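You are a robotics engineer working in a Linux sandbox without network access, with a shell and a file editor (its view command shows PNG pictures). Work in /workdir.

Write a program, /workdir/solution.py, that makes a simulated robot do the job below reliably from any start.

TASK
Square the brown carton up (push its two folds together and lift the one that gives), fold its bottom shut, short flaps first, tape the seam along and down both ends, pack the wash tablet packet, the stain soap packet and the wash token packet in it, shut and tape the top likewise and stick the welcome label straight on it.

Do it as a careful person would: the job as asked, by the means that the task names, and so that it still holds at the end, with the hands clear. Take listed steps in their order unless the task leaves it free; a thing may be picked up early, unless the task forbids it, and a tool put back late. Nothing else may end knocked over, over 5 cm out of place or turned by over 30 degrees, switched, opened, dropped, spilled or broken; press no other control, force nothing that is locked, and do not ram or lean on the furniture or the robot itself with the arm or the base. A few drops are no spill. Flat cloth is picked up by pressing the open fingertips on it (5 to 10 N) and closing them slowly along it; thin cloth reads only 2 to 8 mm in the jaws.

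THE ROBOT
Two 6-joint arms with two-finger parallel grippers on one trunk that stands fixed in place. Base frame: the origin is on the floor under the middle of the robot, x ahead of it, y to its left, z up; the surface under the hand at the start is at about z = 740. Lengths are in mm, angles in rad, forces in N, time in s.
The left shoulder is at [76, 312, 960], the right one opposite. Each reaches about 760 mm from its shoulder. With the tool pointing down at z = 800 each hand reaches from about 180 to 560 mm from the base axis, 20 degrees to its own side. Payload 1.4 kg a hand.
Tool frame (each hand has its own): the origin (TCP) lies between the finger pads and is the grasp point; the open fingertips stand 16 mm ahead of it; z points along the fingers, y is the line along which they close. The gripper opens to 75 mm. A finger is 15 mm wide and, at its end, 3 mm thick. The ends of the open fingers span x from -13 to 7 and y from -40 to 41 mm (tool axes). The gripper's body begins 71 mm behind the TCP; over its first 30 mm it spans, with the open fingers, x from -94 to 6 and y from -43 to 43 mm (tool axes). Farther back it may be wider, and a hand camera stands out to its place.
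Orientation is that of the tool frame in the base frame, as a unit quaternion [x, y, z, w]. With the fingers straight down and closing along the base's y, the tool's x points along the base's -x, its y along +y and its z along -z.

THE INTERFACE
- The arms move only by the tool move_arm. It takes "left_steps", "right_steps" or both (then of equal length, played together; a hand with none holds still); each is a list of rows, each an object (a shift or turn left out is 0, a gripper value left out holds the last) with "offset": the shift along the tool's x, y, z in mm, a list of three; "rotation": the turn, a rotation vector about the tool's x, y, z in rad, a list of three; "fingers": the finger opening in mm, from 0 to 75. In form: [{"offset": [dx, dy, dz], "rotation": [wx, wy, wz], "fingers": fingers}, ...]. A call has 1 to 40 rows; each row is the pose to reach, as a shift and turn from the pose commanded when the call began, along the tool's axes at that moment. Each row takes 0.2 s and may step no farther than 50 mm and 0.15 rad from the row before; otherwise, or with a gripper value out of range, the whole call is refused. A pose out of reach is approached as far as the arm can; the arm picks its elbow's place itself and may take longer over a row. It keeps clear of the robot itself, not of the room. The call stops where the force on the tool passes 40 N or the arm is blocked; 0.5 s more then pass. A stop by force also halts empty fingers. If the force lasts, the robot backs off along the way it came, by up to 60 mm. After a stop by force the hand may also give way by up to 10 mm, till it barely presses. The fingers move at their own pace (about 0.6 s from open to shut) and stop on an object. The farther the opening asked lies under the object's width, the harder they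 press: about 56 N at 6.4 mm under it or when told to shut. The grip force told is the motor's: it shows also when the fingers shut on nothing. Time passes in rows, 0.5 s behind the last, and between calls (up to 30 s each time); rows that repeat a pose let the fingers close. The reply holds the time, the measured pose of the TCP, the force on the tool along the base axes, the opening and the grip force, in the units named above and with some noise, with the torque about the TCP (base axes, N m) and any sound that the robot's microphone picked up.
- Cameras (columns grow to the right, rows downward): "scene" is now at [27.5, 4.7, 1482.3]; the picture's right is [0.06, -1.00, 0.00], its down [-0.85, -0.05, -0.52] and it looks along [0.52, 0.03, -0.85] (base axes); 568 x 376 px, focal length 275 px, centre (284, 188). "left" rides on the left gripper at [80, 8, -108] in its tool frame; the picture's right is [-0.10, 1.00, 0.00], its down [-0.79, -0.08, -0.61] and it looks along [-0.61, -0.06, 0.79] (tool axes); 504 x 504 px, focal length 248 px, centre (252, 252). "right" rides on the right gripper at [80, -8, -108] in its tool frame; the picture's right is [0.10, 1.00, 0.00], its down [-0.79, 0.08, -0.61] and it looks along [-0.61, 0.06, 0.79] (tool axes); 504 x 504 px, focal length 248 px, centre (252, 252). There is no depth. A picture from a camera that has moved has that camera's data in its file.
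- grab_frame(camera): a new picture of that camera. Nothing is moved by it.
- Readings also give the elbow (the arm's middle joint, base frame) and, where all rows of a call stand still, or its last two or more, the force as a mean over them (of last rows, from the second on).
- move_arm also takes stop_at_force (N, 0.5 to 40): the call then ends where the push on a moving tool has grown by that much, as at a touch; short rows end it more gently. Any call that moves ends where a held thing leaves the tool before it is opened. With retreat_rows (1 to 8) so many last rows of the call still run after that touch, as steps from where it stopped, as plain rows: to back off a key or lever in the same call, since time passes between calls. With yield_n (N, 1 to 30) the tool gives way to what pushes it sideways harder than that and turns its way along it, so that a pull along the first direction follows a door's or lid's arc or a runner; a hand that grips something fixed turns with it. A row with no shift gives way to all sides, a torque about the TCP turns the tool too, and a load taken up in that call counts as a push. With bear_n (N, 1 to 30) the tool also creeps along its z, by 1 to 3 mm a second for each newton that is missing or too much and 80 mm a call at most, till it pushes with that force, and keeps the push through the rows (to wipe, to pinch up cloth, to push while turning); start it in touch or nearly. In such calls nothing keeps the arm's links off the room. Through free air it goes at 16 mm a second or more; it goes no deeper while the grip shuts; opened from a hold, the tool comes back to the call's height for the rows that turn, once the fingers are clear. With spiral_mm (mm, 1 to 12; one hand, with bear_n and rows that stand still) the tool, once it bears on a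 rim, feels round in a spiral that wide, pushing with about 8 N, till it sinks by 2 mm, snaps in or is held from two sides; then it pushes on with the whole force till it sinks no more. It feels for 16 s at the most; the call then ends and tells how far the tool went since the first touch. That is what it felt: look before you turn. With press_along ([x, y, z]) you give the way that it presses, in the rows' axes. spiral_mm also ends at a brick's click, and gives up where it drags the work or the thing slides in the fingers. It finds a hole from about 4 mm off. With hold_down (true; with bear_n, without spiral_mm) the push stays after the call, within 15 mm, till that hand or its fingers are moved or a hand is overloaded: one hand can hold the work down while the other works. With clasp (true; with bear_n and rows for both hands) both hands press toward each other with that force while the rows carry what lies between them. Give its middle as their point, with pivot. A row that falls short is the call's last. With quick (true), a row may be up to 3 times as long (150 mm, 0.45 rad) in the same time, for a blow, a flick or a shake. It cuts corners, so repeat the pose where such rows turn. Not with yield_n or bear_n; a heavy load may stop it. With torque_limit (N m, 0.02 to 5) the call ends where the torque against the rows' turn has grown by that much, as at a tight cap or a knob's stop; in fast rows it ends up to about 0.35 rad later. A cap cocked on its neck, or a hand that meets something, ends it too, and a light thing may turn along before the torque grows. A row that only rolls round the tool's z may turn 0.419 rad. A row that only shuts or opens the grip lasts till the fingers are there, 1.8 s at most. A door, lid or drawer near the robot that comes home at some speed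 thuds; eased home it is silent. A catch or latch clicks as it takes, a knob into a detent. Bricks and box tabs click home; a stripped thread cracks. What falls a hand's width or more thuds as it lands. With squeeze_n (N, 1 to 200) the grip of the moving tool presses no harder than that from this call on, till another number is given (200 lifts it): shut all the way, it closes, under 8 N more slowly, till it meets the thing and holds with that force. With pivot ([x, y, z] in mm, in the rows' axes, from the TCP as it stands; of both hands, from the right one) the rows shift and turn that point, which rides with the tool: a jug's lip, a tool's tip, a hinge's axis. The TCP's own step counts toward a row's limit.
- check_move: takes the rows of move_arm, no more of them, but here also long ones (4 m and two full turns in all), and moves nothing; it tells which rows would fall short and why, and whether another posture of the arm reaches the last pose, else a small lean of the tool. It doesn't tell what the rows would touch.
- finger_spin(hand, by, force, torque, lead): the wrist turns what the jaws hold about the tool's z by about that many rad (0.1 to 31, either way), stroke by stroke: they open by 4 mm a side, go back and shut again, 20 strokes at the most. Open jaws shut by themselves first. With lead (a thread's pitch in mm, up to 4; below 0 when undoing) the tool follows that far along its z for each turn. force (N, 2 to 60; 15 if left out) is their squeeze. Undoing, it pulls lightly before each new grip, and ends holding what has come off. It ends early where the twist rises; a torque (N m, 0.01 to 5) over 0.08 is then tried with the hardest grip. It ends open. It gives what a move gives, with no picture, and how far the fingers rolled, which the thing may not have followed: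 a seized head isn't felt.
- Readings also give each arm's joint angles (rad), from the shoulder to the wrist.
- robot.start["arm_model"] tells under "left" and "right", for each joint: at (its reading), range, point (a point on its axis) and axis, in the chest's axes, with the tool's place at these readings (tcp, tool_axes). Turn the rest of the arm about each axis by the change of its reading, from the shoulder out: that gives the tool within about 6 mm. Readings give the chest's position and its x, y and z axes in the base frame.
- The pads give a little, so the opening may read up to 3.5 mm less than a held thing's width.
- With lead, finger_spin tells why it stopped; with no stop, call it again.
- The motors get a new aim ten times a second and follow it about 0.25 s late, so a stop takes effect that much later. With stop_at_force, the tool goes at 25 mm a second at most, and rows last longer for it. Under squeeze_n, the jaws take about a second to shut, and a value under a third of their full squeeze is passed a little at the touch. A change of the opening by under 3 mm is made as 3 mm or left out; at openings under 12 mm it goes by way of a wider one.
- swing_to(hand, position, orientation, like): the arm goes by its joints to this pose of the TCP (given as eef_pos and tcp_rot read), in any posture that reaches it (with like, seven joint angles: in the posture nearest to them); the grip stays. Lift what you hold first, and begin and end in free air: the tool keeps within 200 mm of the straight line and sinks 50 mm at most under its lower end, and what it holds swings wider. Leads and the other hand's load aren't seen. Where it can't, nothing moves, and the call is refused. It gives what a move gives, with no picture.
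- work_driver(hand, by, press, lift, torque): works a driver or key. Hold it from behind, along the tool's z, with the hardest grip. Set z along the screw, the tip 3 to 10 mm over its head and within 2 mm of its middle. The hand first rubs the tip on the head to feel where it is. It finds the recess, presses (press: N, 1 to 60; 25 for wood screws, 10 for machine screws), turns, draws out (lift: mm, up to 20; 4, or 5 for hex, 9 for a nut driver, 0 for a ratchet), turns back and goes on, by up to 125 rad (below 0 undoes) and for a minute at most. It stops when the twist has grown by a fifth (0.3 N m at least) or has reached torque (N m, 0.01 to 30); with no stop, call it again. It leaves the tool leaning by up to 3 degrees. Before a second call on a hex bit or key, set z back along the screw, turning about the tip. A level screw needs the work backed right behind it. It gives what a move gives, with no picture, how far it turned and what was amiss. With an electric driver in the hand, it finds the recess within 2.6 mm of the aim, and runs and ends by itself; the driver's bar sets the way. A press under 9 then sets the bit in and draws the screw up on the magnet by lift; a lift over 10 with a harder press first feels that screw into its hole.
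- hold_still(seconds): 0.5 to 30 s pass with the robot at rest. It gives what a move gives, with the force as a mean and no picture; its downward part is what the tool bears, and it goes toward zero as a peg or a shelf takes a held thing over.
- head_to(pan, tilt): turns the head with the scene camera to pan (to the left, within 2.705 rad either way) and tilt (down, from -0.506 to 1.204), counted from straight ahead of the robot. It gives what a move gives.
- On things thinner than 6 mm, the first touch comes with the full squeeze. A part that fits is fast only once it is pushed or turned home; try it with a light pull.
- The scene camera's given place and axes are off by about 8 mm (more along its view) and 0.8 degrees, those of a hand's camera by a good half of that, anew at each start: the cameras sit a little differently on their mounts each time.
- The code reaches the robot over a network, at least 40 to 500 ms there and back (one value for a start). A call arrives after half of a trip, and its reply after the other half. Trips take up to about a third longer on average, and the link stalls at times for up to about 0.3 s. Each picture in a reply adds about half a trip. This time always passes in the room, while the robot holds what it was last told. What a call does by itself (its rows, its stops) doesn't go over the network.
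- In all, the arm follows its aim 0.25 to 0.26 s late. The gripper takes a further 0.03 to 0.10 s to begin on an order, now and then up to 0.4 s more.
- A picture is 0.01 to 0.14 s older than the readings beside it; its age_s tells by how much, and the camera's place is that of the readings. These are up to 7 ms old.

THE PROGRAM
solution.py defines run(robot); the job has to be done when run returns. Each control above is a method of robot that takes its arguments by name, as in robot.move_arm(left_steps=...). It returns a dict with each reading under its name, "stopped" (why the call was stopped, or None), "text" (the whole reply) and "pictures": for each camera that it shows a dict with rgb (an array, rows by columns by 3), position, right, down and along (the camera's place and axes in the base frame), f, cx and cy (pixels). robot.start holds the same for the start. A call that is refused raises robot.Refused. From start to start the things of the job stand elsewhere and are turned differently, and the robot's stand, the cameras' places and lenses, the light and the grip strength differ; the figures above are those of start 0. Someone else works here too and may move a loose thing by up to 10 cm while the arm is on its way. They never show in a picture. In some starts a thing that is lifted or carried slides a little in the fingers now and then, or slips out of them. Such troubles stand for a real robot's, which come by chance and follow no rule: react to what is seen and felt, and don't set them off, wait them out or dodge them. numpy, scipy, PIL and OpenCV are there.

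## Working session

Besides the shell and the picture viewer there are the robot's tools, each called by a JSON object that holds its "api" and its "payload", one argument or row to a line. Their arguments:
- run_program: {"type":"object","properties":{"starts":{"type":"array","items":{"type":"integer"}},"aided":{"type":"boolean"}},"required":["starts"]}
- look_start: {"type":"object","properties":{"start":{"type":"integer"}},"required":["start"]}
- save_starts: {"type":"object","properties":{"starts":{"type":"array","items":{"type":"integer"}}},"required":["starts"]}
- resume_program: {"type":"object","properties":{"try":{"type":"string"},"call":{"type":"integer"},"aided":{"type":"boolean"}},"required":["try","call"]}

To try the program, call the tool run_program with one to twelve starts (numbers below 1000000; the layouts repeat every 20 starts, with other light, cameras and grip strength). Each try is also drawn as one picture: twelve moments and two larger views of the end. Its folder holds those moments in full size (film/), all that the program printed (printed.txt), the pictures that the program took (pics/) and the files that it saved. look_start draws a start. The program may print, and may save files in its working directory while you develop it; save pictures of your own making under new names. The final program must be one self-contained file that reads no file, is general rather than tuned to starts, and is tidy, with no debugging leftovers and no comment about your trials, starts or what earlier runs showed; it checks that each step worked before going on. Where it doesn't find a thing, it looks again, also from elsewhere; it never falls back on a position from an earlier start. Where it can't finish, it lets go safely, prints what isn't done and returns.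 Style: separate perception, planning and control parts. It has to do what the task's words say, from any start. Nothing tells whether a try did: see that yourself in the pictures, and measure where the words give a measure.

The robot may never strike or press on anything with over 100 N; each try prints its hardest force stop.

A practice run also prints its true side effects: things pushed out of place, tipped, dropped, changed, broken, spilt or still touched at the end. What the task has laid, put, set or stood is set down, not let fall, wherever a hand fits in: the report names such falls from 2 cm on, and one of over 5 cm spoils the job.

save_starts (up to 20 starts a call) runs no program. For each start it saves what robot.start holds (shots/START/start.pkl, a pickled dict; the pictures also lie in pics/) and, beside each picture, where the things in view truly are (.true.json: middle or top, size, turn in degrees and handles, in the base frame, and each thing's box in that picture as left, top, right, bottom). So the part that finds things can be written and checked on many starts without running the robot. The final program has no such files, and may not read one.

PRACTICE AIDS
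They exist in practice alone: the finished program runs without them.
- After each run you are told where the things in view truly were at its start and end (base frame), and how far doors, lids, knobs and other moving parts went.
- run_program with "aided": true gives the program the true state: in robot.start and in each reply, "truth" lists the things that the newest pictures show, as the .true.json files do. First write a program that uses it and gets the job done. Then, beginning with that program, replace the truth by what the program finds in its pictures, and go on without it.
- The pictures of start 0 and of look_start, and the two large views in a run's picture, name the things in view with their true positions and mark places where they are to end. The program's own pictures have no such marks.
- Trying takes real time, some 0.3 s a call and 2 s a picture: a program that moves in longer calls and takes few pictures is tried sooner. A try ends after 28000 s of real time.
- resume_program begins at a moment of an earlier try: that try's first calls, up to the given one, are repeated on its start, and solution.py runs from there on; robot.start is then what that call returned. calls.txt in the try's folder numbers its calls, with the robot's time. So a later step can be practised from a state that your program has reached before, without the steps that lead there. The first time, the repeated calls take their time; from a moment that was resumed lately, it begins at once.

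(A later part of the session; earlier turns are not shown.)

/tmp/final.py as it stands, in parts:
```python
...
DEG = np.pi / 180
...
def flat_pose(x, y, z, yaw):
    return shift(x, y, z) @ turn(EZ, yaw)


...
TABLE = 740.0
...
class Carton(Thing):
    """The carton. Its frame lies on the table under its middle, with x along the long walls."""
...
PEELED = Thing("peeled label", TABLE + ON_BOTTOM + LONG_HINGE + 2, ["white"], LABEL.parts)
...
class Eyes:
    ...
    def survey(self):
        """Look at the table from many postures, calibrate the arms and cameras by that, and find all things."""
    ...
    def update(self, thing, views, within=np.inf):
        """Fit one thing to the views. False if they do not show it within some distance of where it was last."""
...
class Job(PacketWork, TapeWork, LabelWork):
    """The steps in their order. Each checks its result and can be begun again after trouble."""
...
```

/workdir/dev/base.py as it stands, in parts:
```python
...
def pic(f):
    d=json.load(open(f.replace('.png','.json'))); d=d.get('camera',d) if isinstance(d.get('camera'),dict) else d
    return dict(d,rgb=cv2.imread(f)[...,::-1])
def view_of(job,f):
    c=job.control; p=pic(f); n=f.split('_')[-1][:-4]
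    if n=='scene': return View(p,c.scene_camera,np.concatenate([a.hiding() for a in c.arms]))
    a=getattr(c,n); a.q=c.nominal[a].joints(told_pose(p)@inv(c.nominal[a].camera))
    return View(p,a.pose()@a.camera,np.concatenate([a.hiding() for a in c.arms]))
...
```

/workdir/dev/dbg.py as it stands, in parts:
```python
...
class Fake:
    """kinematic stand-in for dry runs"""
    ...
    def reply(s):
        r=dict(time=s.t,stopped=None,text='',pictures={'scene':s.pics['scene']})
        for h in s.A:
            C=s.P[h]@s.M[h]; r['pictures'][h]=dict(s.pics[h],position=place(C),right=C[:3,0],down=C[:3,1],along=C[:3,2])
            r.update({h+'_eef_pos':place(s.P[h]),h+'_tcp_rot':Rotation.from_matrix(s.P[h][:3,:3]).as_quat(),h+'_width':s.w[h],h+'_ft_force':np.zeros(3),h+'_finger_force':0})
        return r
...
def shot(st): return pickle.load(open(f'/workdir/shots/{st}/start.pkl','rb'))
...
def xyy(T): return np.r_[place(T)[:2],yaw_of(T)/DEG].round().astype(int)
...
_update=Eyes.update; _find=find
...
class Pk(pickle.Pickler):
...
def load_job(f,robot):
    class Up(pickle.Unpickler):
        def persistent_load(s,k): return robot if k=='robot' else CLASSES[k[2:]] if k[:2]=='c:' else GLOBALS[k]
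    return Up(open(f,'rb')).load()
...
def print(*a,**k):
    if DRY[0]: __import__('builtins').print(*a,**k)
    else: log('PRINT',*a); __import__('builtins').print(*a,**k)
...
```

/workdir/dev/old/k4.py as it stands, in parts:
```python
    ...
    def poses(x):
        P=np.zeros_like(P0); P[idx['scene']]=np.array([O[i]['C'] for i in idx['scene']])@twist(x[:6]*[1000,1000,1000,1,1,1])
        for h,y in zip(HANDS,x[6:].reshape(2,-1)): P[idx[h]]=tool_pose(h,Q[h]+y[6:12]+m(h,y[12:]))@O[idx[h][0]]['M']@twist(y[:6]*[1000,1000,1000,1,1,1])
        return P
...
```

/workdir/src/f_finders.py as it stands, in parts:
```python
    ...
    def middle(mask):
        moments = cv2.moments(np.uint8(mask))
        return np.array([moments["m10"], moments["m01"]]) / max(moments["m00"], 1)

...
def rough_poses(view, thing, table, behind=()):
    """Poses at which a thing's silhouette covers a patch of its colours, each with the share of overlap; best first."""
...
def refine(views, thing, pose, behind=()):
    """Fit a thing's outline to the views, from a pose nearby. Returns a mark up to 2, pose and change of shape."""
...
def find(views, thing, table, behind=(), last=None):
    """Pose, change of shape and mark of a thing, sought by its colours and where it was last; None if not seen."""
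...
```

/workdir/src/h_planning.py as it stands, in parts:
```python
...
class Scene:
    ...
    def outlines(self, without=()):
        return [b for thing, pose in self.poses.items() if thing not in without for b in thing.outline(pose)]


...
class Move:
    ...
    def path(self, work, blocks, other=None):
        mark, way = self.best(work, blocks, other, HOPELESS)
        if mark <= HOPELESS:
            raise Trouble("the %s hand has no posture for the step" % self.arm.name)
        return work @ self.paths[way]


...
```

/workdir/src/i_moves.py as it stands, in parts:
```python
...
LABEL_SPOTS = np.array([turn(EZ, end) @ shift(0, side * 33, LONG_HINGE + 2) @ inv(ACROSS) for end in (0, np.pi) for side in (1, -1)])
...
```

{"api": "run_program", "payload": {
  "starts": [102,103,104,105,106,107,108,109,110,111,112,113]
}}

```text
start 102: the program ran to its end; ended at 1544 s after 713 calls; force stops 0; side effects: none; picture: runs/121_start102/film.png
truly, at the start (base frame, mm): brown carton middle [334.0, 103.0, 742.0], turned -88.0 degrees; wash tablet packet middle [406.0, 318.0, 758.0], turned 73.0 degrees; brown carton inside top [289.0, 102.0, 818.0], turned -88.0 degrees; stain soap packet middle [351.0, 425.0, 755.0], turned -156.0 degrees; wash token packet middle [246.0, 266.0, 755.0], turned -65.0 degrees; welcome label middle [516.0, -228.0, 815.0], turned -92.0 degrees; brown carton back bottom flap middle [249.0, -49.0, 751.0], turned to 0.0 degrees (shut 90.0, open 0.0); brown carton back wall middle [338.0, -47.0, 751.0], turned to 178.0 degrees (shut 90.0, open 0.0); brown carton front bottom flap middle [245.0, 101.0, 742.0], turned to 0.0 degrees (shut 90.0, open 0.0); brown carton left bottom flap middle [248.0,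 136.0, 748.0], turned to 0.0 degrees (shut 90.0, open 0.0); brown carton left wall middle [333.0, 138.0, 748.0], turned to 2.0 degrees (shut 90.0, open 0.0); brown carton back top flap middle [427.0, -44.0, 751.0], turned to 0.0 degrees (shut 90.0, open 0.0); brown carton front top flap middle [422.0, 106.0, 742.0], turned to 0.0 degrees (shut 90.0, open 0.0); brown carton left top flap middle [417.0, 141.0, 748.0], turned to 0.0 degrees (shut 90.0, open 0.0); label feeder middle [542.0, -229.0, 777.0], turned -92.0 degrees; leaflet middle [645.0, 157.0, 873.0], turned -80.0 degrees
truly, at the end (base frame, mm): brown carton middle [400.0, -49.0, 792.0], turned 178.0 degrees; welcome label middle [396.0, 67.0, 845.0], turned -92.0 degrees; red tape gun middle [472.0, -408.0, 769.0], turned -3.0 degrees; label feeder middle [542.0, -229.0, 777.0], turned -92.0 degrees; brown carton back top flap middle [397.0, 67.0, 843.0], turned to 90.4 degrees (shut 90.0, open 0.0); brown carton back wall middle [398.0, 105.0, 792.0], turned to 92.6 degrees (shut 90.0, open 0.0)
truly, parts that move: brown carton back bottom flap turns from 90 (shut) to 0 (open) degrees: 0 at the start, -2.3 to 90.5 on the way, 90 at the end; brown carton back wall turns from 90 (shut) to 0 (open) degrees: 178 at the start, 45 to 178 on the way, 92.6 at the end; brown carton front bottom flap turns from 90 (shut) to 0 (open) degrees: 0 at the start, -1 to 90.5 on the way, 90 at the end; brown carton left bottom flap turns from 90 (shut) to 0 (open) degrees: 0 at the start, 0 to 168.9 on the way, 89.7 at the end; brown carton left wall turns from 90 (shut) to 0 (open) degrees: 2 at the start, 2 to 135 on the way, 87.4 at the end; brown carton back top flap turns from 90 (shut) to 0 (open) degrees: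 0 at the start, -2.4 to 90.5 on the way, 90.4 at the end; brown carton front top flap turns from 90 (shut) to 0 (open) degrees: 0 at the start, -2 to 90.4 on the way, 90.1 at the end; brown carton left top flap turns from 90 (shut) to 0 (open) degrees: 0 at the start, 0 to 166.5 on the way, 93.9 at the end
Done.

start 103: the program ran to its end; ended at 1299 s after 757 calls; force stops 0; side effects: none; picture: runs/121_start103/film.png
truly, at the start (base frame, mm): brown carton middle [343.0, 122.0, 742.0], turned -92.0 degrees; wash tablet packet middle [589.0, 393.0, 758.0], turned 78.0 degrees; brown carton inside top [298.0, 124.0, 818.0], turned -92.0 degrees; stain soap packet middle [597.0, 152.0, 755.0], turned -116.0 degrees; wash token packet middle [431.0, 313.0, 755.0], turned -158.0 degrees; welcome label middle [426.0, -238.0, 815.0], turned -89.0 degrees; brown carton left bottom flap middle [259.0, 160.0, 748.0], turned to 0.0 degrees (shut 90.0, open 0.0); brown carton left wall middle [344.0, 157.0, 748.0], turned to 2.0 degrees (shut 90.0, open 0.0); brown carton back bottom flap middle [249.0, -25.0, 751.0], turned to 0.0 degrees (shut 90.0, open 0.0); brown carton back wall middle [338.0, -28.0, 751.0], turned to 178.0 degrees (shut 90.0, open 0.0); brown carton front bottom flap middle [254.0, 125.0, 742.0], turned to 0.0 degrees (shut 90.0, open 0.0); brown carton left top flap middle [429.0, 155.0, 748.0], turned to 0.0 degrees (shut 90.0, open 0.0); brown carton back top flap middle [427.0, -30.0, 751.0], turned to 0.0 degrees (shut 90.0, open 0.0); brown carton front top flap middle [431.0, 119.0, 742.0], turned to 0.0 degrees (shut 90.0, open 0.0); label feeder middle [452.0, -238.0, 777.0], turned -89.0 degrees
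truly, at the end (base frame, mm): brown carton middle [385.0, 167.0, 792.0], turned 13.0 degrees; welcome label middle [396.0, 126.0, 845.0], turned -78.0 degrees; red tape gun middle [394.0, -412.0, 769.0], turned -12.0 degrees; label feeder middle [452.0, -237.0, 777.0], turned -89.0 degrees; brown carton front top flap middle [394.0, 130.0, 843.0], turned to 90.4 degrees (shut 90.0, open 0.0); brown carton left top flap middle [333.0, 78.0, 835.0], turned to 95.6 degrees (shut 90.0, open 0.0)
truly, parts that move: brown carton left bottom flap turns from 90 (shut) to 0 (open) degrees: 0 at the start, 0 to 167.7 on the way, 89.9 at the end; brown carton left wall turns from 90 (shut) to 0 (open) degrees: 2 at the start, 2 to 135 on the way, 87.4 at the end; brown carton back bottom flap turns from 90 (shut) to 0 (open) degrees: 0 at the start, -2.4 to 90.5 on the way, 90 at the end; brown carton back wall turns from 90 (shut) to 0 (open) degrees: 178 at the start, 45 to 178 on the way, 92.6 at the end; brown carton front bottom flap turns from 90 (shut) to 0 (open) degrees: 0 at the start, 0 to 90.5 on the way, 90.1 at the end; brown carton left top flap turns from 90 (shut) to 0 (open) degrees: 0 at the start, 0 to 169.8 on the way, 95.6 at the end; brown carton back top flap turns from 90 (shut) to 0 (open) degrees: 0 at the start, -2.2 to 90.4 on the way, 90.2 at the end; brown carton front top flap turns from 90 (shut) to 0 (open) degrees: 0 at the start, -2.3 to 90.5 on the way, 90.4 at the end
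Done.

start 104: the program ran to its end; ended at 1226 s after 737 calls; force stops 0; side effects: none; picture: runs/121_start104/film.png
truly, at the start (base frame, mm): brown carton middle [322.0, -10.0, 742.0], turned -108.0 degrees; wash tablet packet middle [298.0, 231.0, 758.0], turned -72.0 degrees; brown carton inside top [280.0, 4.0, 818.0], turned -108.0 degrees; stain soap packet middle [359.0, 350.0, 755.0], turned 21.0 degrees; wash token packet middle [541.0, 126.0, 755.0], turned -7.0 degrees; welcome label middle [517.0, -298.0, 815.0], turned -104.0 degrees; brown carton back wall middle [276.0, -153.0, 751.0], turned to 178.0 degrees (shut 90.0, open 0.0); brown carton back bottom flap middle [191.0, -125.0, 751.0], turned to 0.0 degrees (shut 90.0, open 0.0); brown carton front bottom flap middle [238.0, 17.0, 742.0], turned to 0.0 degrees (shut 90.0, open 0.0); brown carton left wall middle [333.0, 23.0, 748.0], turned to 2.0 degrees (shut 90.0, open 0.0); brown carton left bottom flap middle [252.0, 50.0, 748.0], turned to 0.0 degrees (shut 90.0, open 0.0); brown carton back top flap middle [360.0, -180.0, 751.0], turned to 0.0 degrees (shut 90.0, open 0.0); brown carton front top flap middle [407.0, -38.0, 742.0], turned to 0.0 degrees (shut 90.0, open 0.0); brown carton left top flap middle [414.0, -3.0, 748.0], turned to 0.0 degrees (shut 90.0, open 0.0); label feeder middle [542.0, -305.0, 777.0], turned -104.0 degrees
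truly, at the end (base frame, mm): welcome label middle [432.0, 127.0, 845.0], turned -78.0 degrees; red tape gun middle [346.0, -516.0, 769.0], turned 2.0 degrees; label feeder middle [542.0, -305.0, 777.0], turned -104.0 degrees; brown carton back top flap middle [431.0, 128.0, 843.0], turned to 90.3 degrees (shut 90.0, open 0.0); brown carton back wall middle [423.0, 166.0, 792.0], turned to 92.6 degrees (shut 90.0, open 0.0); brown carton right top flap middle [369.0, 78.0, 839.0], turned to 90.0 degrees (shut 90.0, open 0.0)
truly, parts that move: brown carton back wall turns from 90 (shut) to 0 (open) degrees: 178 at the start, 45 to 178 on the way, 92.6 at the end; brown carton back bottom flap turns from 90 (shut) to 0 (open) degrees: 0 at the start, -4.1 to 90.4 on the way, 90 at the end; brown carton front bottom flap turns from 90 (shut) to 0 (open) degrees: 0 at the start, 0 to 90.3 on the way, 90.1 at the end; brown carton left wall turns from 90 (shut) to 0 (open) degrees: 2 at the start, 2 to 135 on the way, 87.4 at the end; brown carton left bottom flap turns from 90 (shut) to 0 (open) degrees: 0 at the start, -0.7 to 165 on the way, 89.7 at the end; brown carton back top flap turns from 90 (shut) to 0 (open) degrees: 0 at the start, -2.2 to 90.3 on the way, 90.3 at the end; brown carton front top flap turns from 90 (shut) to 0 (open) degrees: 0 at the start, -2 to 90.3 on the way, 90.1 at the end; brown carton left top flap turns from 90 (shut) to 0 (open) degrees: 0 at the start, 0 to 160.3 on the way, 90 at the end
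Trouble (pack the stain soap packet): a move ended early: stopped in row 7 (left hand): the held thing left the tool; the commanded pose is now the measured one.
Done.

start 105: the program ran to its end; ended at 1280 s after 781 calls; force stops 1, the hardest at 40 N; side effects: none; picture: runs/121_start105/film.png
truly, at the start (base frame, mm): brown carton middle [345.0, 70.0, 742.0], turned -90.0 degrees; wash tablet packet middle [429.0, 314.0, 758.0], turned -83.0 degrees; brown carton inside top [300.0, 70.0, 818.0], turned -90.0 degrees; stain soap packet middle [321.0, 269.0, 755.0], turned 101.0 degrees; wash token packet middle [545.0, 335.0, 755.0], turned 8.0 degrees; welcome label middle [440.0, -285.0, 815.0], turned -90.0 degrees; brown carton back bottom flap middle [256.0, -80.0, 751.0], turned to 0.0 degrees (shut 90.0, open 0.0); brown carton back wall middle [345.0, -80.0, 751.0], turned to 178.0 degrees (shut 90.0, open 0.0); brown carton front bottom flap middle [256.0, 70.0, 742.0], turned to 0.0 degrees (shut 90.0, open 0.0); brown carton left bottom flap middle [260.0, 105.0, 748.0], turned to 0.0 degrees (shut 90.0, open 0.0); brown carton left wall middle [345.0, 105.0, 748.0], turned to 2.0 degrees (shut 90.0, open 0.0); brown carton back top flap middle [434.0, -80.0, 751.0], turned to 0.0 degrees (shut 90.0, open 0.0); brown carton front top flap middle [434.0, 70.0, 742.0], turned to 0.0 degrees (shut 90.0, open 0.0); brown carton left top flap middle [430.0, 105.0, 748.0], turned to 0.0 degrees (shut 90.0, open 0.0); label feeder middle [466.0, -285.0, 777.0], turned -90.0 degrees; leaflet middle [684.0, 50.0, 873.0], turned -90.0 degrees
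truly, at the end (base frame, mm): welcome label middle [383.0, 123.0, 845.0], turned -89.0 degrees; red tape gun middle [353.0, -439.0, 769.0], turned -2.0 degrees; label feeder middle [466.0, -285.0, 777.0], turned -90.0 degrees; brown carton back top flap middle [376.0, 124.0, 843.0], turned to 90.4 degrees (shut 90.0, open 0.0); brown carton back wall middle [375.0, 162.0, 792.0], turned to 92.6 degrees (shut 90.0, open 0.0); brown carton right top flap middle [306.0, 86.0, 835.0], turned to 96.7 degrees (shut 90.0, open 0.0)
truly, parts that move: brown carton back bottom flap turns from 90 (shut) to 0 (open) degrees: 0 at the start, -2.5 to 90.4 on the way, 90 at the end; brown carton back wall turns from 90 (shut) to 0 (open) degrees: 178 at the start, 45 to 178 on the way, 92.6 at the end; brown carton front bottom flap turns from 90 (shut) to 0 (open) degrees: 0 at the start, 0 to 90.4 on the way, 90 at the end; brown carton left bottom flap turns from 90 (shut) to 0 (open) degrees: 0 at the start, -0.3 to 166.6 on the way, 89.7 at the end; brown carton left wall turns from 90 (shut) to 0 (open) degrees: 2 at the start, 2 to 135 on the way, 87.4 at the end; brown carton back top flap turns from 90 (shut) to 0 (open) degrees: 0 at the start, -2.7 to 90.5 on the way, 90.4 at the end; brown carton front top flap turns from 90 (shut) to 0 (open) degrees: 0 at the start, -2.5 to 90.4 on the way, 90.2 at the end; brown carton left top flap turns from 90 (shut) to 0 (open) degrees: 0 at the start, 0 to 164.9 on the way, 94.6 at the end
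Trouble (stick the label on): a move ended early: stopped in row 23 (left hand): the force on the tool passed its limit at 40 N (the readings are from after the stop); the commanded pose is now the measured one.
Done.

start 106: the program ran to its end; ended at 1317 s after 759 calls; force stops 0; side effects: none; picture: runs/121_start106/film.png
truly, at the start (base frame, mm): brown carton middle [282.0, 65.0, 742.0], turned -63.0 degrees; wash tablet packet middle [458.0, 297.0, 758.0], turned -94.0 degrees; brown carton inside top [242.0, 45.0, 818.0], turned -63.0 degrees; stain soap packet middle [273.0, 295.0, 755.0], turned -131.0 degrees; wash token packet middle [517.0, 146.0, 755.0], turned -36.0 degrees; welcome label middle [402.0, -262.0, 815.0], turned -114.0 degrees; brown carton back bottom flap middle [270.0, -108.0, 751.0], turned to 0.0 degrees (shut 90.0, open 0.0); brown carton back wall middle [349.0, -69.0, 751.0], turned to 178.0 degrees (shut 90.0, open 0.0); brown carton front bottom flap middle [202.0, 25.0, 742.0], turned to 0.0 degrees (shut 90.0, open 0.0); brown carton left bottom flap middle [190.0, 59.0, 748.0], turned to 0.0 degrees (shut 90.0, open 0.0); brown carton left wall middle [266.0, 97.0, 748.0], turned to 2.0 degrees (shut 90.0, open 0.0); brown carton back top flap middle [428.0, -29.0, 751.0], turned to 0.0 degrees (shut 90.0, open 0.0); brown carton left top flap middle [342.0, 135.0, 748.0], turned to 0.0 degrees (shut 90.0, open 0.0); brown carton front top flap middle [361.0, 105.0, 742.0], turned to 0.0 degrees (shut 90.0, open 0.0); label feeder middle [426.0, -272.0, 777.0], turned -114.0 degrees; leaflet middle [722.0, 91.0, 873.0], turned -93.0 degrees
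truly, at the end (base frame, mm): brown carton middle [385.0, 169.0, 792.0], turned 10.0 degrees; welcome label middle [392.0, 132.0, 845.0], turned -79.0 degrees; red tape gun middle [412.0, -441.0, 769.0], turned 0.0 degrees; label feeder middle [426.0, -272.0, 777.0], turned -114.0 degrees; brown carton front top flap middle [392.0, 131.0, 843.0], turned to 90.4 degrees (shut 90.0, open 0.0); brown carton left top flap middle [328.0, 83.0, 837.0], turned to 93.8 degrees (shut 90.0, open 0.0)
truly, parts that move: brown carton back bottom flap turns from 90 (shut) to 0 (open) degrees: 0 at the start, -2 to 90.5 on the way, 90 at the end; brown carton back wall turns from 90 (shut) to 0 (open) degrees: 178 at the start, 45 to 178 on the way, 92.6 at the end; brown carton front bottom flap turns from 90 (shut) to 0 (open) degrees: 0 at the start, -0.5 to 90.4 on the way, 90.1 at the end; brown carton left bottom flap turns from 90 (shut) to 0 (open) degrees: 0 at the start, -0.1 to 165.3 on the way, 89.9 at the end; brown carton left wall turns from 90 (shut) to 0 (open) degrees: 2 at the start, 2 to 135 on the way, 87.4 at the end; brown carton back top flap turns from 90 (shut) to 0 (open) degrees: 0 at the start, -2.1 to 90.4 on the way, 90.2 at the end; brown carton left top flap turns from 90 (shut) to 0 (open) degrees: 0 at the start, 0 to 167.7 on the way, 93.8 at the end; brown carton front top flap turns from 90 (shut) to 0 (open) degrees: 0 at the start, -2 to 90.4 on the way, 90.4 at the end
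Done.

start 107: the program ran to its end; ended at 1297 s after 785 calls; force stops 0; side effects: none; picture: runs/121_start107/film.png
truly, at the start (base frame, mm): brown carton middle [390.0, 8.0, 742.0], turned -74.0 degrees; wash tablet packet middle [590.0, 48.0, 758.0], turned -78.0 degrees; brown carton inside top [347.0, -4.0, 818.0], turned -74.0 degrees; stain soap packet middle [366.0, 242.0, 755.0], turned -95.0 degrees; wash token packet middle [494.0, 202.0, 755.0], turned 11.0 degrees; welcome label middle [596.0, -309.0, 815.0], turned -103.0 degrees; brown carton front bottom flap middle [305.0, -16.0, 742.0], turned to 0.0 degrees (shut 90.0, open 0.0); brown carton back bottom flap middle [346.0, -161.0, 751.0], turned to 0.0 degrees (shut 90.0, open 0.0); brown carton left bottom flap middle [299.0, 18.0, 748.0], turned to 0.0 degrees (shut 90.0, open 0.0); brown carton left wall middle [381.0, 42.0, 748.0], turned to 2.0 degrees (shut 90.0, open 0.0); brown carton back wall middle [431.0, -136.0, 751.0], turned to 178.0 degrees (shut 90.0, open 0.0); brown carton left top flap middle [462.0, 65.0, 748.0], turned to 0.0 degrees (shut 90.0, open 0.0); brown carton front top flap middle [476.0, 32.0, 742.0], turned to 0.0 degrees (shut 90.0, open 0.0); brown carton back top flap middle [517.0, -112.0, 751.0], turned to 0.0 degrees (shut 90.0, open 0.0)
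truly, at the end (base frame, mm): brown carton middle [365.0, 173.0, 792.0], turned 11.0 degrees; welcome label middle [373.0, 133.0, 845.0], turned -80.0 degrees; red tape gun middle [459.0, -518.0, 769.0], turned 3.0 degrees; brown carton front top flap middle [372.0, 135.0, 843.0], turned to 90.4 degrees (shut 90.0, open 0.0); label feeder middle [622.0, -315.0, 777.0], turned -103.0 degrees; brown carton left top flap middle [310.0, 86.0, 835.0], turned to 95.9 degrees (shut 90.0, open 0.0)
truly, parts that move: brown carton front bottom flap turns from 90 (shut) to 0 (open) degrees: 0 at the start, -0.7 to 90.4 on the way, 90.1 at the end; brown carton back bottom flap turns from 90 (shut) to 0 (open) degrees: 0 at the start, -2.2 to 90.4 on the way, 90 at the end; brown carton left bottom flap turns from 90 (shut) to 0 (open) degrees: 0 at the start, -0.3 to 169.3 on the way, 89.9 at the end; brown carton left wall turns from 90 (shut) to 0 (open) degrees: 2 at the start, 2 to 135 on the way, 87.4 at the end; brown carton back wall turns from 90 (shut) to 0 (open) degrees: 178 at the start, 45 to 178 on the way, 92.6 at the end; brown carton left top flap turns from 90 (shut) to 0 (open) degrees: 0 at the start, 0 to 167.4 on the way, 95.9 at the end; brown carton front top flap turns from 90 (shut) to 0 (open) degrees: 0 at the start, -2.5 to 90.5 on the way, 90.4 at the end; brown carton back top flap turns from 90 (shut) to 0 (open) degrees: 0 at the start, -2.8 to 90.4 on the way, 90.2 at the end
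Done.

start 108: the program ran to its end; ended at 1383 s after 742 calls; force stops 0; side effects: none; picture: runs/121_start108/film.png
truly, at the start (base frame, mm): wash tablet packet middle [575.0, 414.0, 758.0], turned -31.0 degrees; brown carton inside top [431.0, 97.0, 818.0], turned -90.0 degrees; stain soap packet middle [348.0, 355.0, 755.0], turned 94.0 degrees; wash token packet middle [683.0, 122.0, 755.0], turned -36.0 degrees; welcome label middle [590.0, -235.0, 815.0], turned -90.0 degrees; brown carton back bottom flap middle [387.0, -53.0, 751.0], turned to 0.0 degrees (shut 90.0, open 0.0); brown carton front bottom flap middle [387.0, 97.0, 742.0], turned to 0.0 degrees (shut 90.0, open 0.0); brown carton back wall middle [476.0, -53.0, 751.0], turned to 178.0 degrees (shut 90.0, open 0.0); brown carton left bottom flap middle [391.0, 132.0, 748.0], turned to 0.0 degrees (shut 90.0, open 0.0); brown carton left wall middle [476.0, 132.0, 748.0], turned to 2.0 degrees (shut 90.0, open 0.0); brown carton back top flap middle [564.0, -53.0, 751.0], turned to 0.0 degrees (shut 90.0, open 0.0); brown carton left top flap middle [561.0, 132.0, 748.0], turned to 0.0 degrees (shut 90.0, open 0.0); brown carton front top flap middle [565.0, 97.0, 742.0], turned to 0.0 degrees (shut 90.0, open 0.0); label feeder middle [616.0, -235.0, 777.0], turned -90.0 degrees
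truly, at the end (base frame, mm): welcome label middle [436.0, 109.0, 845.0], turned -79.0 degrees; red tape gun middle [505.0, -388.0, 769.0], turned -3.0 degrees; brown carton back top flap middle [436.0, 110.0, 843.0], turned to 90.5 degrees (shut 90.0, open 0.0); brown carton back wall middle [429.0, 148.0, 792.0], turned to 92.6 degrees (shut 90.0, open 0.0)
truly, parts that move: brown carton back bottom flap turns from 90 (shut) to 0 (open) degrees: 0 at the start, -1.9 to 90.4 on the way, 90 at the end; brown carton front bottom flap turns from 90 (shut) to 0 (open) degrees: 0 at the start, 0 to 90.4 on the way, 90 at the end; brown carton back wall turns from 90 (shut) to 0 (open) degrees: 178 at the start, 45 to 178 on the way, 92.6 at the end; brown carton left bottom flap turns from 90 (shut) to 0 (open) degrees: 0 at the start, 0 to 165.4 on the way, 89.7 at the end; brown carton left wall turns from 90 (shut) to 0 (open) degrees: 2 at the start, 2 to 135 on the way, 87.4 at the end; brown carton back top flap turns from 90 (shut) to 0 (open) degrees: 0 at the start, -1.3 to 90.5 on the way, 90.5 at the end; brown carton left top flap turns from 90 (shut) to 0 (open) degrees: 0 at the start, 0 to 166.3 on the way, 93.4 at the end; brown carton front top flap turns from 90 (shut) to 0 (open) degrees: 0 at the start, -3 to 90.4 on the way, 90.2 at the end
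Done.

start 109: the program ran to its end; ended at 1440 s after 730 calls; force stops 0; side effects: none; picture: runs/121_start109/film.png
truly, at the start (base frame, mm): brown carton middle [343.0, 38.0, 742.0], turned -77.0 degrees; wash tablet packet middle [454.0, 390.0, 758.0], turned 51.0 degrees; brown carton inside top [299.0, 29.0, 818.0], turned -77.0 degrees; stain soap packet middle [581.0, 218.0, 755.0], turned -74.0 degrees; wash token packet middle [429.0, 257.0, 755.0], turned 173.0 degrees; welcome label middle [575.0, -240.0, 815.0], turned -100.0 degrees; brown carton back bottom flap middle [289.0, -127.0, 751.0], turned to 0.0 degrees (shut 90.0, open 0.0); brown carton back wall middle [376.0, -108.0, 751.0], turned to 178.0 degrees (shut 90.0, open 0.0); brown carton back top flap middle [462.0, -88.0, 751.0], turned to 0.0 degrees (shut 90.0, open 0.0); brown carton front bottom flap middle [256.0, 19.0, 742.0], turned to 0.0 degrees (shut 90.0, open 0.0); brown carton left bottom flap middle [252.0, 54.0, 748.0], turned to 0.0 degrees (shut 90.0, open 0.0); brown carton left wall middle [335.0, 73.0, 748.0], turned to 2.0 degrees (shut 90.0, open 0.0); brown carton front top flap middle [429.0, 58.0, 742.0], turned to 0.0 degrees (shut 90.0, open 0.0); brown carton left top flap middle [418.0, 91.0, 748.0], turned to 0.0 degrees (shut 90.0, open 0.0); label feeder middle [601.0, -245.0, 777.0], turned -100.0 degrees
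truly, at the end (base frame, mm): welcome label middle [386.0, 105.0, 845.0], turned -81.0 degrees; red tape gun middle [452.0, -473.0, 769.0], turned -15.0 degrees; brown carton back top flap middle [387.0, 107.0, 843.0], turned to 90.5 degrees (shut 90.0, open 0.0); brown carton back wall middle [381.0, 145.0, 792.0], turned to 92.6 degrees (shut 90.0, open 0.0); label feeder middle [601.0, -245.0, 777.0], turned -100.0 degrees
truly, parts that move: brown carton back bottom flap turns from 90 (shut) to 0 (open) degrees: 0 at the start, -3 to 90.4 on the way, 90 at the end; brown carton back wall turns from 90 (shut) to 0 (open) degrees: 178 at the start, 46.7 to 178 on the way, 92.6 at the end; brown carton back top flap turns from 90 (shut) to 0 (open) degrees: 0 at the start, -2.3 to 90.6 on the way, 90.5 at the end; brown carton front bottom flap turns from 90 (shut) to 0 (open) degrees: 0 at the start, 0 to 90.4 on the way, 90 at the end; brown carton left bottom flap turns from 90 (shut) to 0 (open) degrees: 0 at the start, -0.4 to 165.6 on the way, 89.7 at the end; brown carton left wall turns from 90 (shut) to 0 (open) degrees: 2 at the start, 2 to 133.3 on the way, 87.4 at the end; brown carton front top flap turns from 90 (shut) to 0 (open) degrees: 0 at the start, -2.1 to 90.4 on the way, 90.2 at the end; brown carton left top flap turns from 90 (shut) to 0 (open) degrees: 0 at the start, 0 to 164 on the way, 95.5 at the end
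Done.

start 110: the program ran to its end; ended at 1443 s after 910 calls; force stops 0; side effects: none; picture: runs/121_start110/film.png
truly, at the start (base frame, mm): wash tablet packet middle [522.0, 213.0, 758.0], turned -114.0 degrees; brown carton inside top [450.0, -30.0, 818.0], turned -90.0 degrees; stain soap packet middle [630.0, 168.0, 755.0], turned 88.0 degrees; wash token packet middle [678.0, 66.0, 755.0], turned 59.0 degrees; welcome label middle [590.0, -385.0, 815.0], turned -90.0 degrees; brown carton back bottom flap middle [406.0, -180.0, 751.0], turned to 0.0 degrees (shut 90.0, open 0.0); brown carton front bottom flap middle [406.0, -30.0, 742.0], turned to 0.0 degrees (shut 90.0, open 0.0); brown carton left bottom flap middle [410.0, 5.0, 748.0], turned to 0.0 degrees (shut 90.0, open 0.0); brown carton back wall middle [495.0, -180.0, 751.0], turned to 178.0 degrees (shut 90.0, open 0.0); brown carton left wall middle [495.0, 5.0, 748.0], turned to 2.0 degrees (shut 90.0, open 0.0); brown carton back top flap middle [584.0, -180.0, 751.0], turned to 0.0 degrees (shut 90.0, open 0.0); brown carton front top flap middle [584.0, -30.0, 742.0], turned to 0.0 degrees (shut 90.0, open 0.0); brown carton left top flap middle [580.0, 5.0, 748.0], turned to 0.0 degrees (shut 90.0, open 0.0); label feeder middle [616.0, -385.0, 777.0], turned -90.0 degrees
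truly, at the end (base frame, mm): welcome label middle [420.0, 108.0, 845.0], turned -78.0 degrees; red tape gun middle [505.0, -542.0, 769.0], turned -2.0 degrees; brown carton back top flap middle [419.0, 116.0, 843.0], turned to 90.3 degrees (shut 90.0, open 0.0); brown carton back wall middle [411.0, 153.0, 792.0], turned to 92.6 degrees (shut 90.0, open 0.0); label feeder middle [616.0, -385.0, 777.0], turned -90.0 degrees
truly, parts that move: brown carton back bottom flap turns from 90 (shut) to 0 (open) degrees: 0 at the start, -3 to 90.4 on the way, 90 at the end; brown carton front bottom flap turns from 90 (shut) to 0 (open) degrees: 0 at the start, 0 to 90.3 on the way, 90.1 at the end; brown carton left bottom flap turns from 90 (shut) to 0 (open) degrees: 0 at the start, -0.7 to 158.3 on the way, 89.7 at the end; brown carton back wall turns from 90 (shut) to 0 (open) degrees: 178 at the start, 45 to 178 on the way, 92.6 at the end; brown carton left wall turns from 90 (shut) to 0 (open) degrees: 2 at the start, 2 to 135 on the way, 87.4 at the end; brown carton back top flap turns from 90 (shut) to 0 (open) degrees: 0 at the start, -2.1 to 90.4 on the way, 90.3 at the end; brown carton front top flap turns from 90 (shut) to 0 (open) degrees: 0 at the start, -2 to 90.3 on the way, 90.2 at the end; brown carton left top flap turns from 90 (shut) to 0 (open) degrees: 0 at the start, 0 to 162 on the way, 90.7 at the end
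Trouble (make room): the left hand has no posture for the step.
Trouble (stick the label on): the label is not on the carton.
Trouble (stick the label on): the label is not on the carton.
Trouble (stick the label on): the label is not on the carton.
Done.

start 111: the program ran to its end; ended at 1647 s after 781 calls; force stops 0; side effects: none; picture: runs/121_start111/film.png
truly, at the start (base frame, mm): brown carton middle [404.0, 8.0, 742.0], turned -83.0 degrees; wash tablet packet middle [559.0, 221.0, 758.0], turned -11.0 degrees; brown carton inside top [360.0, 2.0, 818.0], turned -83.0 degrees; stain soap packet middle [412.0, 208.0, 755.0], turned 120.0 degrees; wash token packet middle [583.0, 114.0, 755.0], turned -42.0 degrees; welcome label middle [376.0, -319.0, 815.0], turned -84.0 degrees; brown carton left bottom flap middle [316.0, 32.0, 748.0], turned to 0.0 degrees (shut 90.0, open 0.0); brown carton back bottom flap middle [335.0, -152.0, 751.0], turned to 0.0 degrees (shut 90.0, open 0.0); brown carton left wall middle [400.0, 42.0, 748.0], turned to 2.0 degrees (shut 90.0, open 0.0); brown carton front bottom flap middle [316.0, -4.0, 742.0], turned to 0.0 degrees (shut 90.0, open 0.0); brown carton back wall middle [423.0, -141.0, 751.0], turned to 178.0 degrees (shut 90.0, open 0.0); brown carton left top flap middle [484.0, 53.0, 748.0], turned to 0.0 degrees (shut 90.0, open 0.0); label feeder middle [402.0, -316.0, 777.0], turned -84.0 degrees; brown carton front top flap middle [492.0, 19.0, 742.0], turned to 0.0 degrees (shut 90.0, open 0.0); brown carton back top flap middle [512.0, -130.0, 751.0], turned to 0.0 degrees (shut 90.0, open 0.0)
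truly, at the end (base frame, mm): brown carton middle [402.0, 156.0, 792.0], turned 27.0 degrees; welcome label middle [456.0, 57.0, 845.0], turned -64.0 degrees; label feeder middle [402.0, -316.0, 777.0], turned -83.0 degrees; red tape gun middle [497.0, -513.0, 769.0], turned 1.0 degrees; brown carton front top flap middle [419.0, 122.0, 843.0], turned to 90.4 degrees (shut 90.0, open 0.0); brown carton right top flap middle [506.0, 121.0, 835.0], turned to 96.1 degrees (shut 90.0, open 0.0)
truly, parts that move: brown carton left bottom flap turns from 90 (shut) to 0 (open) degrees: 0 at the start, -0.2 to 170.5 on the way, 89.9 at the end; brown carton back bottom flap turns from 90 (shut) to 0 (open) degrees: 0 at the start, -2.3 to 90.5 on the way, 90 at the end; brown carton left wall turns from 90 (shut) to 0 (open) degrees: 2 at the start, 2 to 135 on the way, 87.4 at the end; brown carton front bottom flap turns from 90 (shut) to 0 (open) degrees: 0 at the start, -0.7 to 90.5 on the way, 90 at the end; brown carton back wall turns from 90 (shut) to 0 (open) degrees: 178 at the start, 45 to 178 on the way, 92.6 at the end; brown carton left top flap turns from 90 (shut) to 0 (open) degrees: 0 at the start, 0 to 167 on the way, 98.5 at the end; brown carton front top flap turns from 90 (shut) to 0 (open) degrees: 0 at the start, -1.7 to 90.5 on the way, 90.4 at the end; brown carton back top flap turns from 90 (shut) to 0 (open) degrees: 0 at the start, -2.2 to 90.5 on the way, 90.4 at the end
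Done.

start 112: the program ran to its end; ended at 1291 s after 784 calls; force stops 0; side effects: none; picture: runs/121_start112/film.png
truly, at the start (base frame, mm): brown carton middle [425.0, 180.0, 742.0], turned -101.0 degrees; wash tablet packet middle [461.0, 400.0, 758.0], turned -92.0 degrees; brown carton inside top [381.0, 189.0, 818.0], turned -101.0 degrees; stain soap packet middle [345.0, 424.0, 755.0], turned 143.0 degrees; wash token packet middle [207.0, 299.0, 755.0], turned 116.0 degrees; welcome label middle [547.0, -224.0, 815.0], turned -82.0 degrees; brown carton back bottom flap middle [308.0, 50.0, 751.0], turned to 0.0 degrees (shut 90.0, open 0.0); brown carton back wall middle [395.0, 33.0, 751.0], turned to 178.0 degrees (shut 90.0, open 0.0); brown carton back top flap middle [482.0, 15.0, 751.0], turned to 0.0 degrees (shut 90.0, open 0.0); brown carton front bottom flap middle [338.0, 197.0, 742.0], turned to 0.0 degrees (shut 90.0, open 0.0); brown carton left bottom flap middle [348.0, 231.0, 748.0], turned to 0.0 degrees (shut 90.0, open 0.0); brown carton left wall middle [432.0, 214.0, 748.0], turned to 2.0 degrees (shut 90.0, open 0.0); brown carton front top flap middle [512.0, 162.0, 742.0], turned to 0.0 degrees (shut 90.0, open 0.0); brown carton left top flap middle [515.0, 197.0, 748.0], turned to 0.0 degrees (shut 90.0, open 0.0); label feeder middle [573.0, -220.0, 777.0], turned -82.0 degrees
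truly, at the end (base frame, mm): welcome label middle [373.0, 22.0, 845.0], turned -90.0 degrees; red tape gun middle [424.0, -401.0, 769.0], turned 6.0 degrees; label feeder middle [573.0, -220.0, 777.0], turned -82.0 degrees
truly, parts that move: brown carton back bottom flap turns from 90 (shut) to 0 (open) degrees: 0 at the start, -3.5 to 90.4 on the way, 90 at the end; brown carton back wall turns from 90 (shut) to 0 (open) degrees: 178 at the start, 49.6 to 178 on the way, 92.6 at the end; brown carton back top flap turns from 90 (shut) to 0 (open) degrees: 0 at the start, -2.6 to 90.5 on the way, 90.4 at the end; brown carton front bottom flap turns from 90 (shut) to 0 (open) degrees: 0 at the start, -0.3 to 90.5 on the way, 90 at the end; brown carton left bottom flap turns from 90 (shut) to 0 (open) degrees: 0 at the start, 0 to 168.3 on the way, 89.7 at the end; brown carton left wall turns from 90 (shut) to 0 (open) degrees: 2 at the start, 2 to 130.4 on the way, 87.4 at the end; brown carton front top flap turns from 90 (shut) to 0 (open) degrees: 0 at the start, -2.5 to 90.4 on the way, 90.3 at the end; brown carton left top flap turns from 90 (shut) to 0 (open) degrees: 0 at the start, 0 to 165.7 on the way, 94.2 at the end
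Done.

start 113: the program ran to its end; ended at 1522 s after 770 calls; force stops 0; side effects: none; picture: runs/121_start113/film.png
truly, at the start (base frame, mm): wash tablet packet middle [501.0, 210.0, 758.0], turned 169.0 degrees; brown carton inside top [412.0, 18.0, 818.0], turned -124.0 degrees; stain soap packet middle [384.0, 290.0, 755.0], turned 44.0 degrees; wash token packet middle [620.0, 72.0, 755.0], turned -12.0 degrees; welcome label middle [617.0, -336.0, 815.0], turned -84.0 degrees; brown carton back bottom flap middle [291.0, -82.0, 751.0], turned to 0.0 degrees (shut 90.0, open 0.0); brown carton back wall middle [365.0, -131.0, 751.0], turned to 178.0 degrees (shut 90.0, open 0.0); brown carton left bottom flap middle [398.0, 69.0, 748.0], turned to 0.0 degrees (shut 90.0, open 0.0); brown carton back top flap middle [438.0, -181.0, 751.0], turned to 0.0 degrees (shut 90.0, open 0.0); brown carton front bottom flap middle [375.0, 42.0, 742.0], turned to 0.0 degrees (shut 90.0, open 0.0); brown carton left wall middle [469.0, 21.0, 748.0], turned to 2.0 degrees (shut 90.0, open 0.0); brown carton front top flap middle [522.0, -58.0, 742.0], turned to 0.0 degrees (shut 90.0, open 0.0); brown carton left top flap middle [539.0, -26.0, 748.0], turned to 0.0 degrees (shut 90.0, open 0.0); label feeder middle [643.0, -333.0, 777.0], turned -84.0 degrees
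truly, at the end (base frame, mm): brown carton middle [406.0, -24.0, 792.0], turned -170.0 degrees; welcome label middle [380.0, 84.0, 845.0], turned -80.0 degrees; red tape gun middle [462.0, -541.0, 769.0], turned -9.0 degrees; brown carton back top flap middle [379.0, 88.0, 843.0], turned to 90.4 degrees (shut 90.0, open 0.0); brown carton back wall middle [372.0, 126.0, 792.0], turned to 92.6 degrees (shut 90.0, open 0.0)
truly, parts that move: brown carton back bottom flap turns from 90 (shut) to 0 (open) degrees: 0 at the start, -3.9 to 90.4 on the way, 90 at the end; brown carton back wall turns from 90 (shut) to 0 (open) degrees: 178 at the start, 49.7 to 178 on the way, 92.6 at the end; brown carton left bottom flap turns from 90 (shut) to 0 (open) degrees: 0 at the start, -0.2 to 165.6 on the way, 89.7 at the end; brown carton back top flap turns from 90 (shut) to 0 (open) degrees: 0 at the start, -2.1 to 90.5 on the way, 90.4 at the end; brown carton front bottom flap turns from 90 (shut) to 0 (open) degrees: 0 at the start, 0 to 90.4 on the way, 90 at the end; brown carton left wall turns from 90 (shut) to 0 (open) degrees: 2 at the start, 2 to 130.3 on the way, 87.4 at the end; brown carton front top flap turns from 90 (shut) to 0 (open) degrees: 0 at the start, -2.1 to 90.5 on the way, 90.3 at the end; brown carton left top flap turns from 90 (shut) to 0 (open) degrees: 0 at the start, 0 to 167 on the way, 95.8 at the end
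Done.
```

```bash
cd /workdir/dev; cp ../solution.py ../solution_121.py; python3 sheet.py 121; ls ../runs/121_start110/pics | grep png | tail -44 | tr '\n' ' '; ls -d ../runs/*_start{10,30,50,70,90}/ck_14* 2>/dev/null
```

```text
842_scene.png 846_scene.png 847_left.png 848_right.png 853_scene.png 854_left.png 855_right.png 857_scene.png 858_right.png 860_right.png 864_right.png 872_scene.png 874_scene.png 875_right.png 887_scene.png 888_left.png 889_right.png 890_scene.png 891_left.png 892_right.png 893_scene.png 896_scene.png 899_scene.png 900_left.png 901_right.png 902_scene.png 903_left.png 904_right.png 905_scene.png 908_scene.png 911_scene.png 912_left.png 913_right.png 914_scene.png 915_left.png 916_right.png 917_scene.png 920_scene.png 923_scene.png 924_left.png 925_right.png 937_scene.png 938_left.png 939_right.png ../runs/106_start30/ck_14-stick_870.pkl
../runs/112_start50/ck_14-stick_995.pkl
../runs/115_start70/ck_14-stick_854.pkl
../runs/120_start90/ck_14-stick_876.pkl
```

View /tmp/a.png

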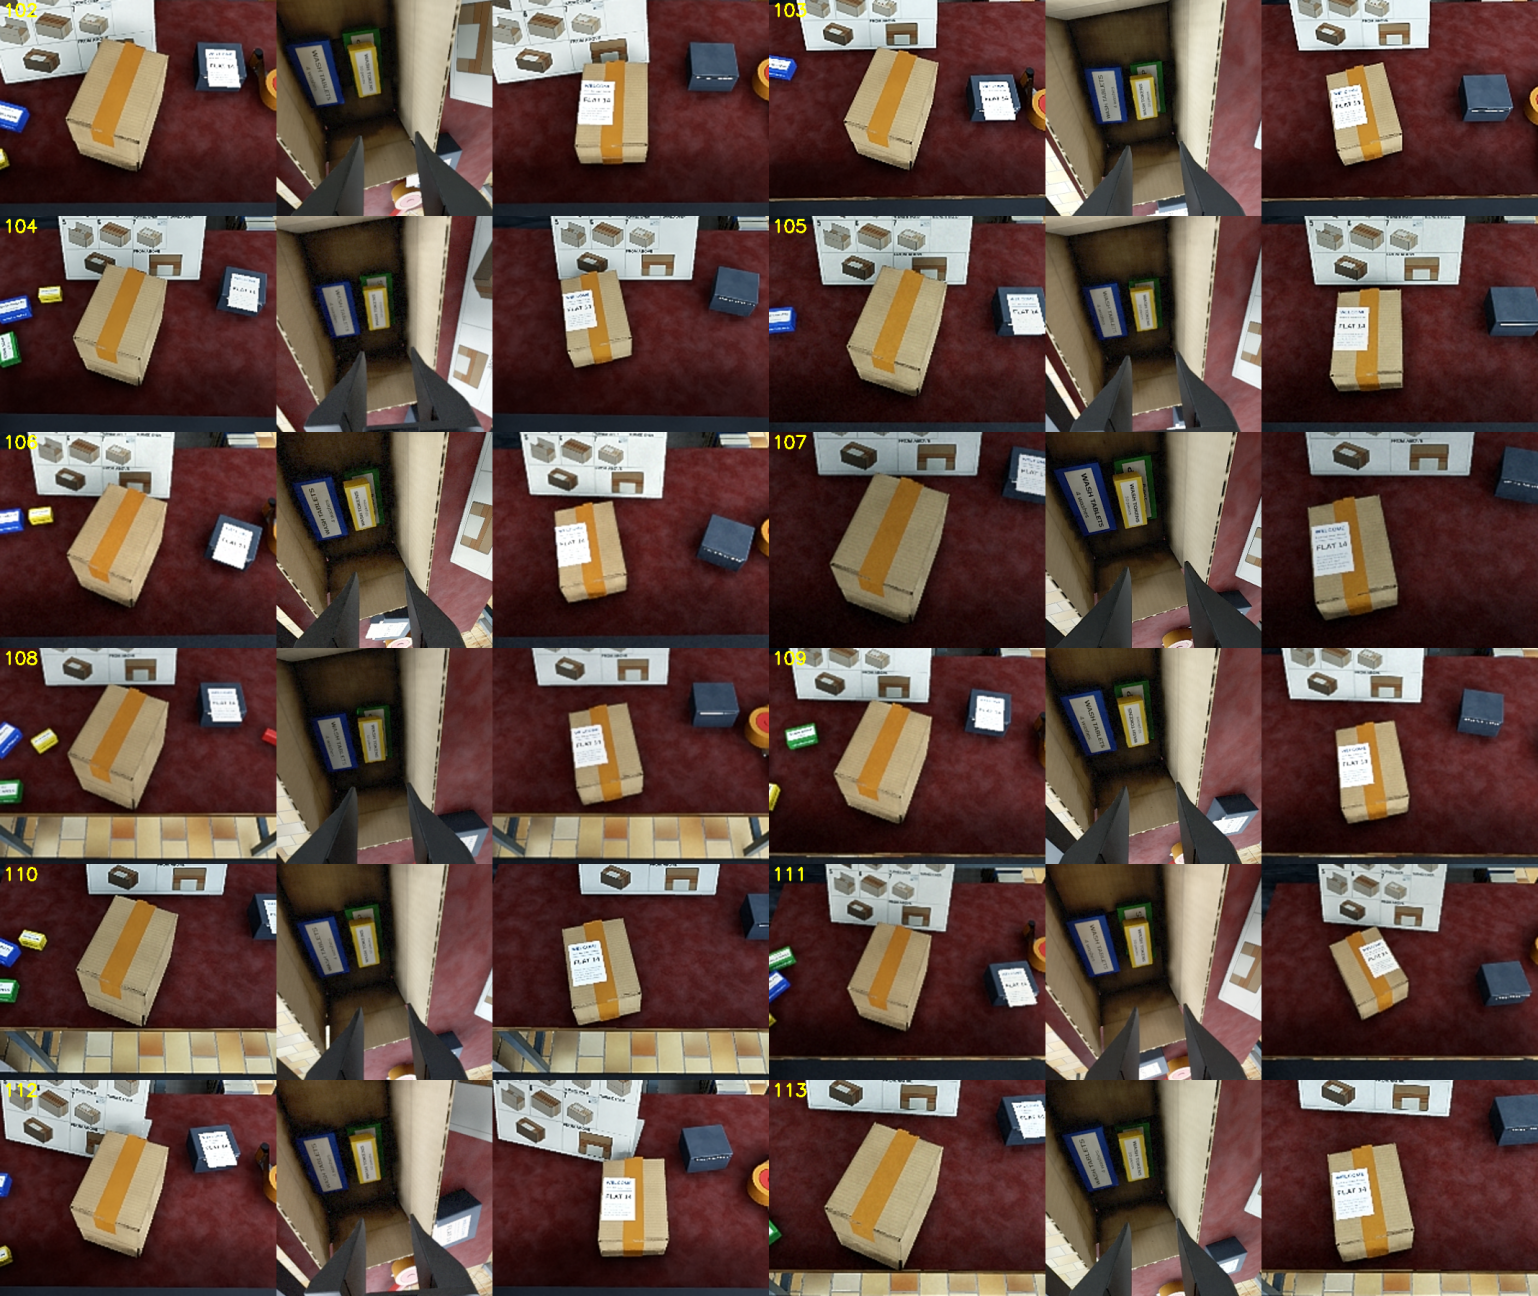

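{"api": "save_starts", "payload": {
  "starts": [110,105,98]
}}

```text
shots/110: start.pkl, pics/000_scene.true.json, pics/000_right.true.json, pics/000_left.true.json
shots/105: start.pkl, pics/000_scene.true.json, pics/000_right.true.json, pics/000_left.true.json
shots/98: start.pkl, pics/000_scene.true.json, pics/000_right.true.json, pics/000_left.true.json
```

```bash
cd /workdir/dev; cat >> base.py <<'E'
class Replay(Fake):
    """kinematic robot that shows the pictures of an unaided try in their order"""
    def __init__(s,run):
        st=int(run.split('start')[1]); Fake.__init__(s,shot(st)); s.truth={}
        s.F=sorted(glob.glob('/workdir/runs/%s/pics/*.png'%run),key=lambda f:int(os.path.basename(f).split('_')[0]))[3:]
    def fresh(s): return {}
    def grab_frame(s,camera):
        f=s.F.pop(0); assert camera in os.path.basename(f),(camera,f)
        r=s.reply(); r['pictures'][camera]=pic(f); return r
def surveyed(run):
    f='/tmp/job_%s.pkl'%run
    if not os.path.exists(f):
        job=Job(Replay(run)); job.eyes.survey(); job.control.robot=None; job.control.reply={}
        Pk(open(f,'wb')).dump((job,0,{}))
    return load_job(f,None)[0]
def views3(job,run,n):
    c=job.control; d='/workdir/runs/%s/pics/%03d_'
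    F=[d%(run,n)+'scene.png',d%(run,n+1)+'left.png',d%(run,n+2)+'right.png']
    for f in F[1:]: view_of(job,f)
    V=[view_of(job,f) for f in F]
    for v,k in zip(V,(None,c.left,c.right)): v.excess=c.excess[k]
    return V
E
cat > t_98.py <<'E'
from base import *
from base import _update
for run,ns,guess in (('121_start110',(887,899,911,923,937),flat_pose(425,80,TABLE,12*DEG)),('119_start98',(749,761,773),flat_pose(413,126,TABLE,11*DEG))):
    job=surveyed(run); sc=job.scene; carton=job.carton; vars(carton).update(vars(Carton('on bottom',88,90))); sc.poses[carton]=guess
    for p in PACKETS: del sc.poses[p]
    for n in ns:
        V=views3(job,run,n); ok=_update(job.eyes,carton,V); P=sc.poses[carton]; spot=P@carton.middle()@LABEL_SPOTS[0]; behind=sc.outlines([carton])
        f=find(V,PEELED,sc.table,behind,spot); R=rough_poses(V[0],PEELED,sc.table,behind)[:3]
        print(n,ok,xyy(P),'spot',xyy(spot),'found',f and (xyy(f[0]),round(f[2],2)),'at spot %.2f'%refine(V,PEELED,spot,behind)[0],[(round(float(o),2),xyy(p).tolist(),round(float(refine(V,PEELED,p,behind)[0]),2)) for o,p in R])
E
sleep 5; python3 t_98.py | grep -v "^SEE"
```

```text
887 True [422  76  12] spot [415 108 -78] found (array([411, 106, -78]), np.float64(1.76)) at spot 1.76 [(0.94, [408, 104, 105], 1.76), (0.83, [885, -425, 0], 1.82), (0.39, [698, -715, 127], 1.33)]
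899 True [422  76  12] spot [415 108 -78] found (array([410, 106, -78]), np.float64(1.8)) at spot 1.80 [(0.95, [408, 104, 105], 1.79), (0.83, [885, -425, 0], 1.82), (0.35, [694, -714, 127], 1.33)]
911 True [422  76  12] spot [415 108 -78] found (array([410, 107, -78]), np.float64(1.75)) at spot 1.75 [(0.94, [408, 104, 105], 1.75), (0.83, [888, -423, 0], 1.79), (0.49, [891, -423, 90], 1.47)]
923 True [422  76  12] spot [415 108 -78] found (array([410, 106, -78]), np.float64(1.8)) at spot 1.80 [(0.94, [408, 104, 105], 1.8), (0.83, [888, -423, 0], 1.79), (0.49, [891, -423, 90], 1.52)]
937 True [422  76  13] spot [415 108 -77] found (array([410, 108, -79]), np.float64(1.67)) at spot 1.67 [(0.94, [408, 104, 105], 1.69), (0.83, [885, -425, 0], 1.71), (0.35, [695, -714, 127], 1.31)]
749 True [413 124  11] spot [406 157 -79] found (array([403, 160, -79]), np.float64(1.92)) at spot 1.92 [(0.95, [403, 159, 97], 1.92), (0.81, [849, -361, 0], 1.82), (0.04, [238, -581, 30], 0.96)]
761 True [413 124  11] spot [406 157 -79] found (array([403, 160, -79]), np.float64(1.93)) at spot 1.93 [(0.95, [403, 159, 97], 1.92), (0.81, [850, -362, 0], 1.72), (0.04, [239, -582, 30], 0.9)]
773 True [413 124  11] spot [406 157 -79] found (array([403, 160, -79]), np.float64(1.93)) at spot 1.93 [(0.95, [402, 158, 97], 1.93), (0.81, [850, -362, 0], 1.75), (0.04, [241, -581, 37], 1.03)]
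```

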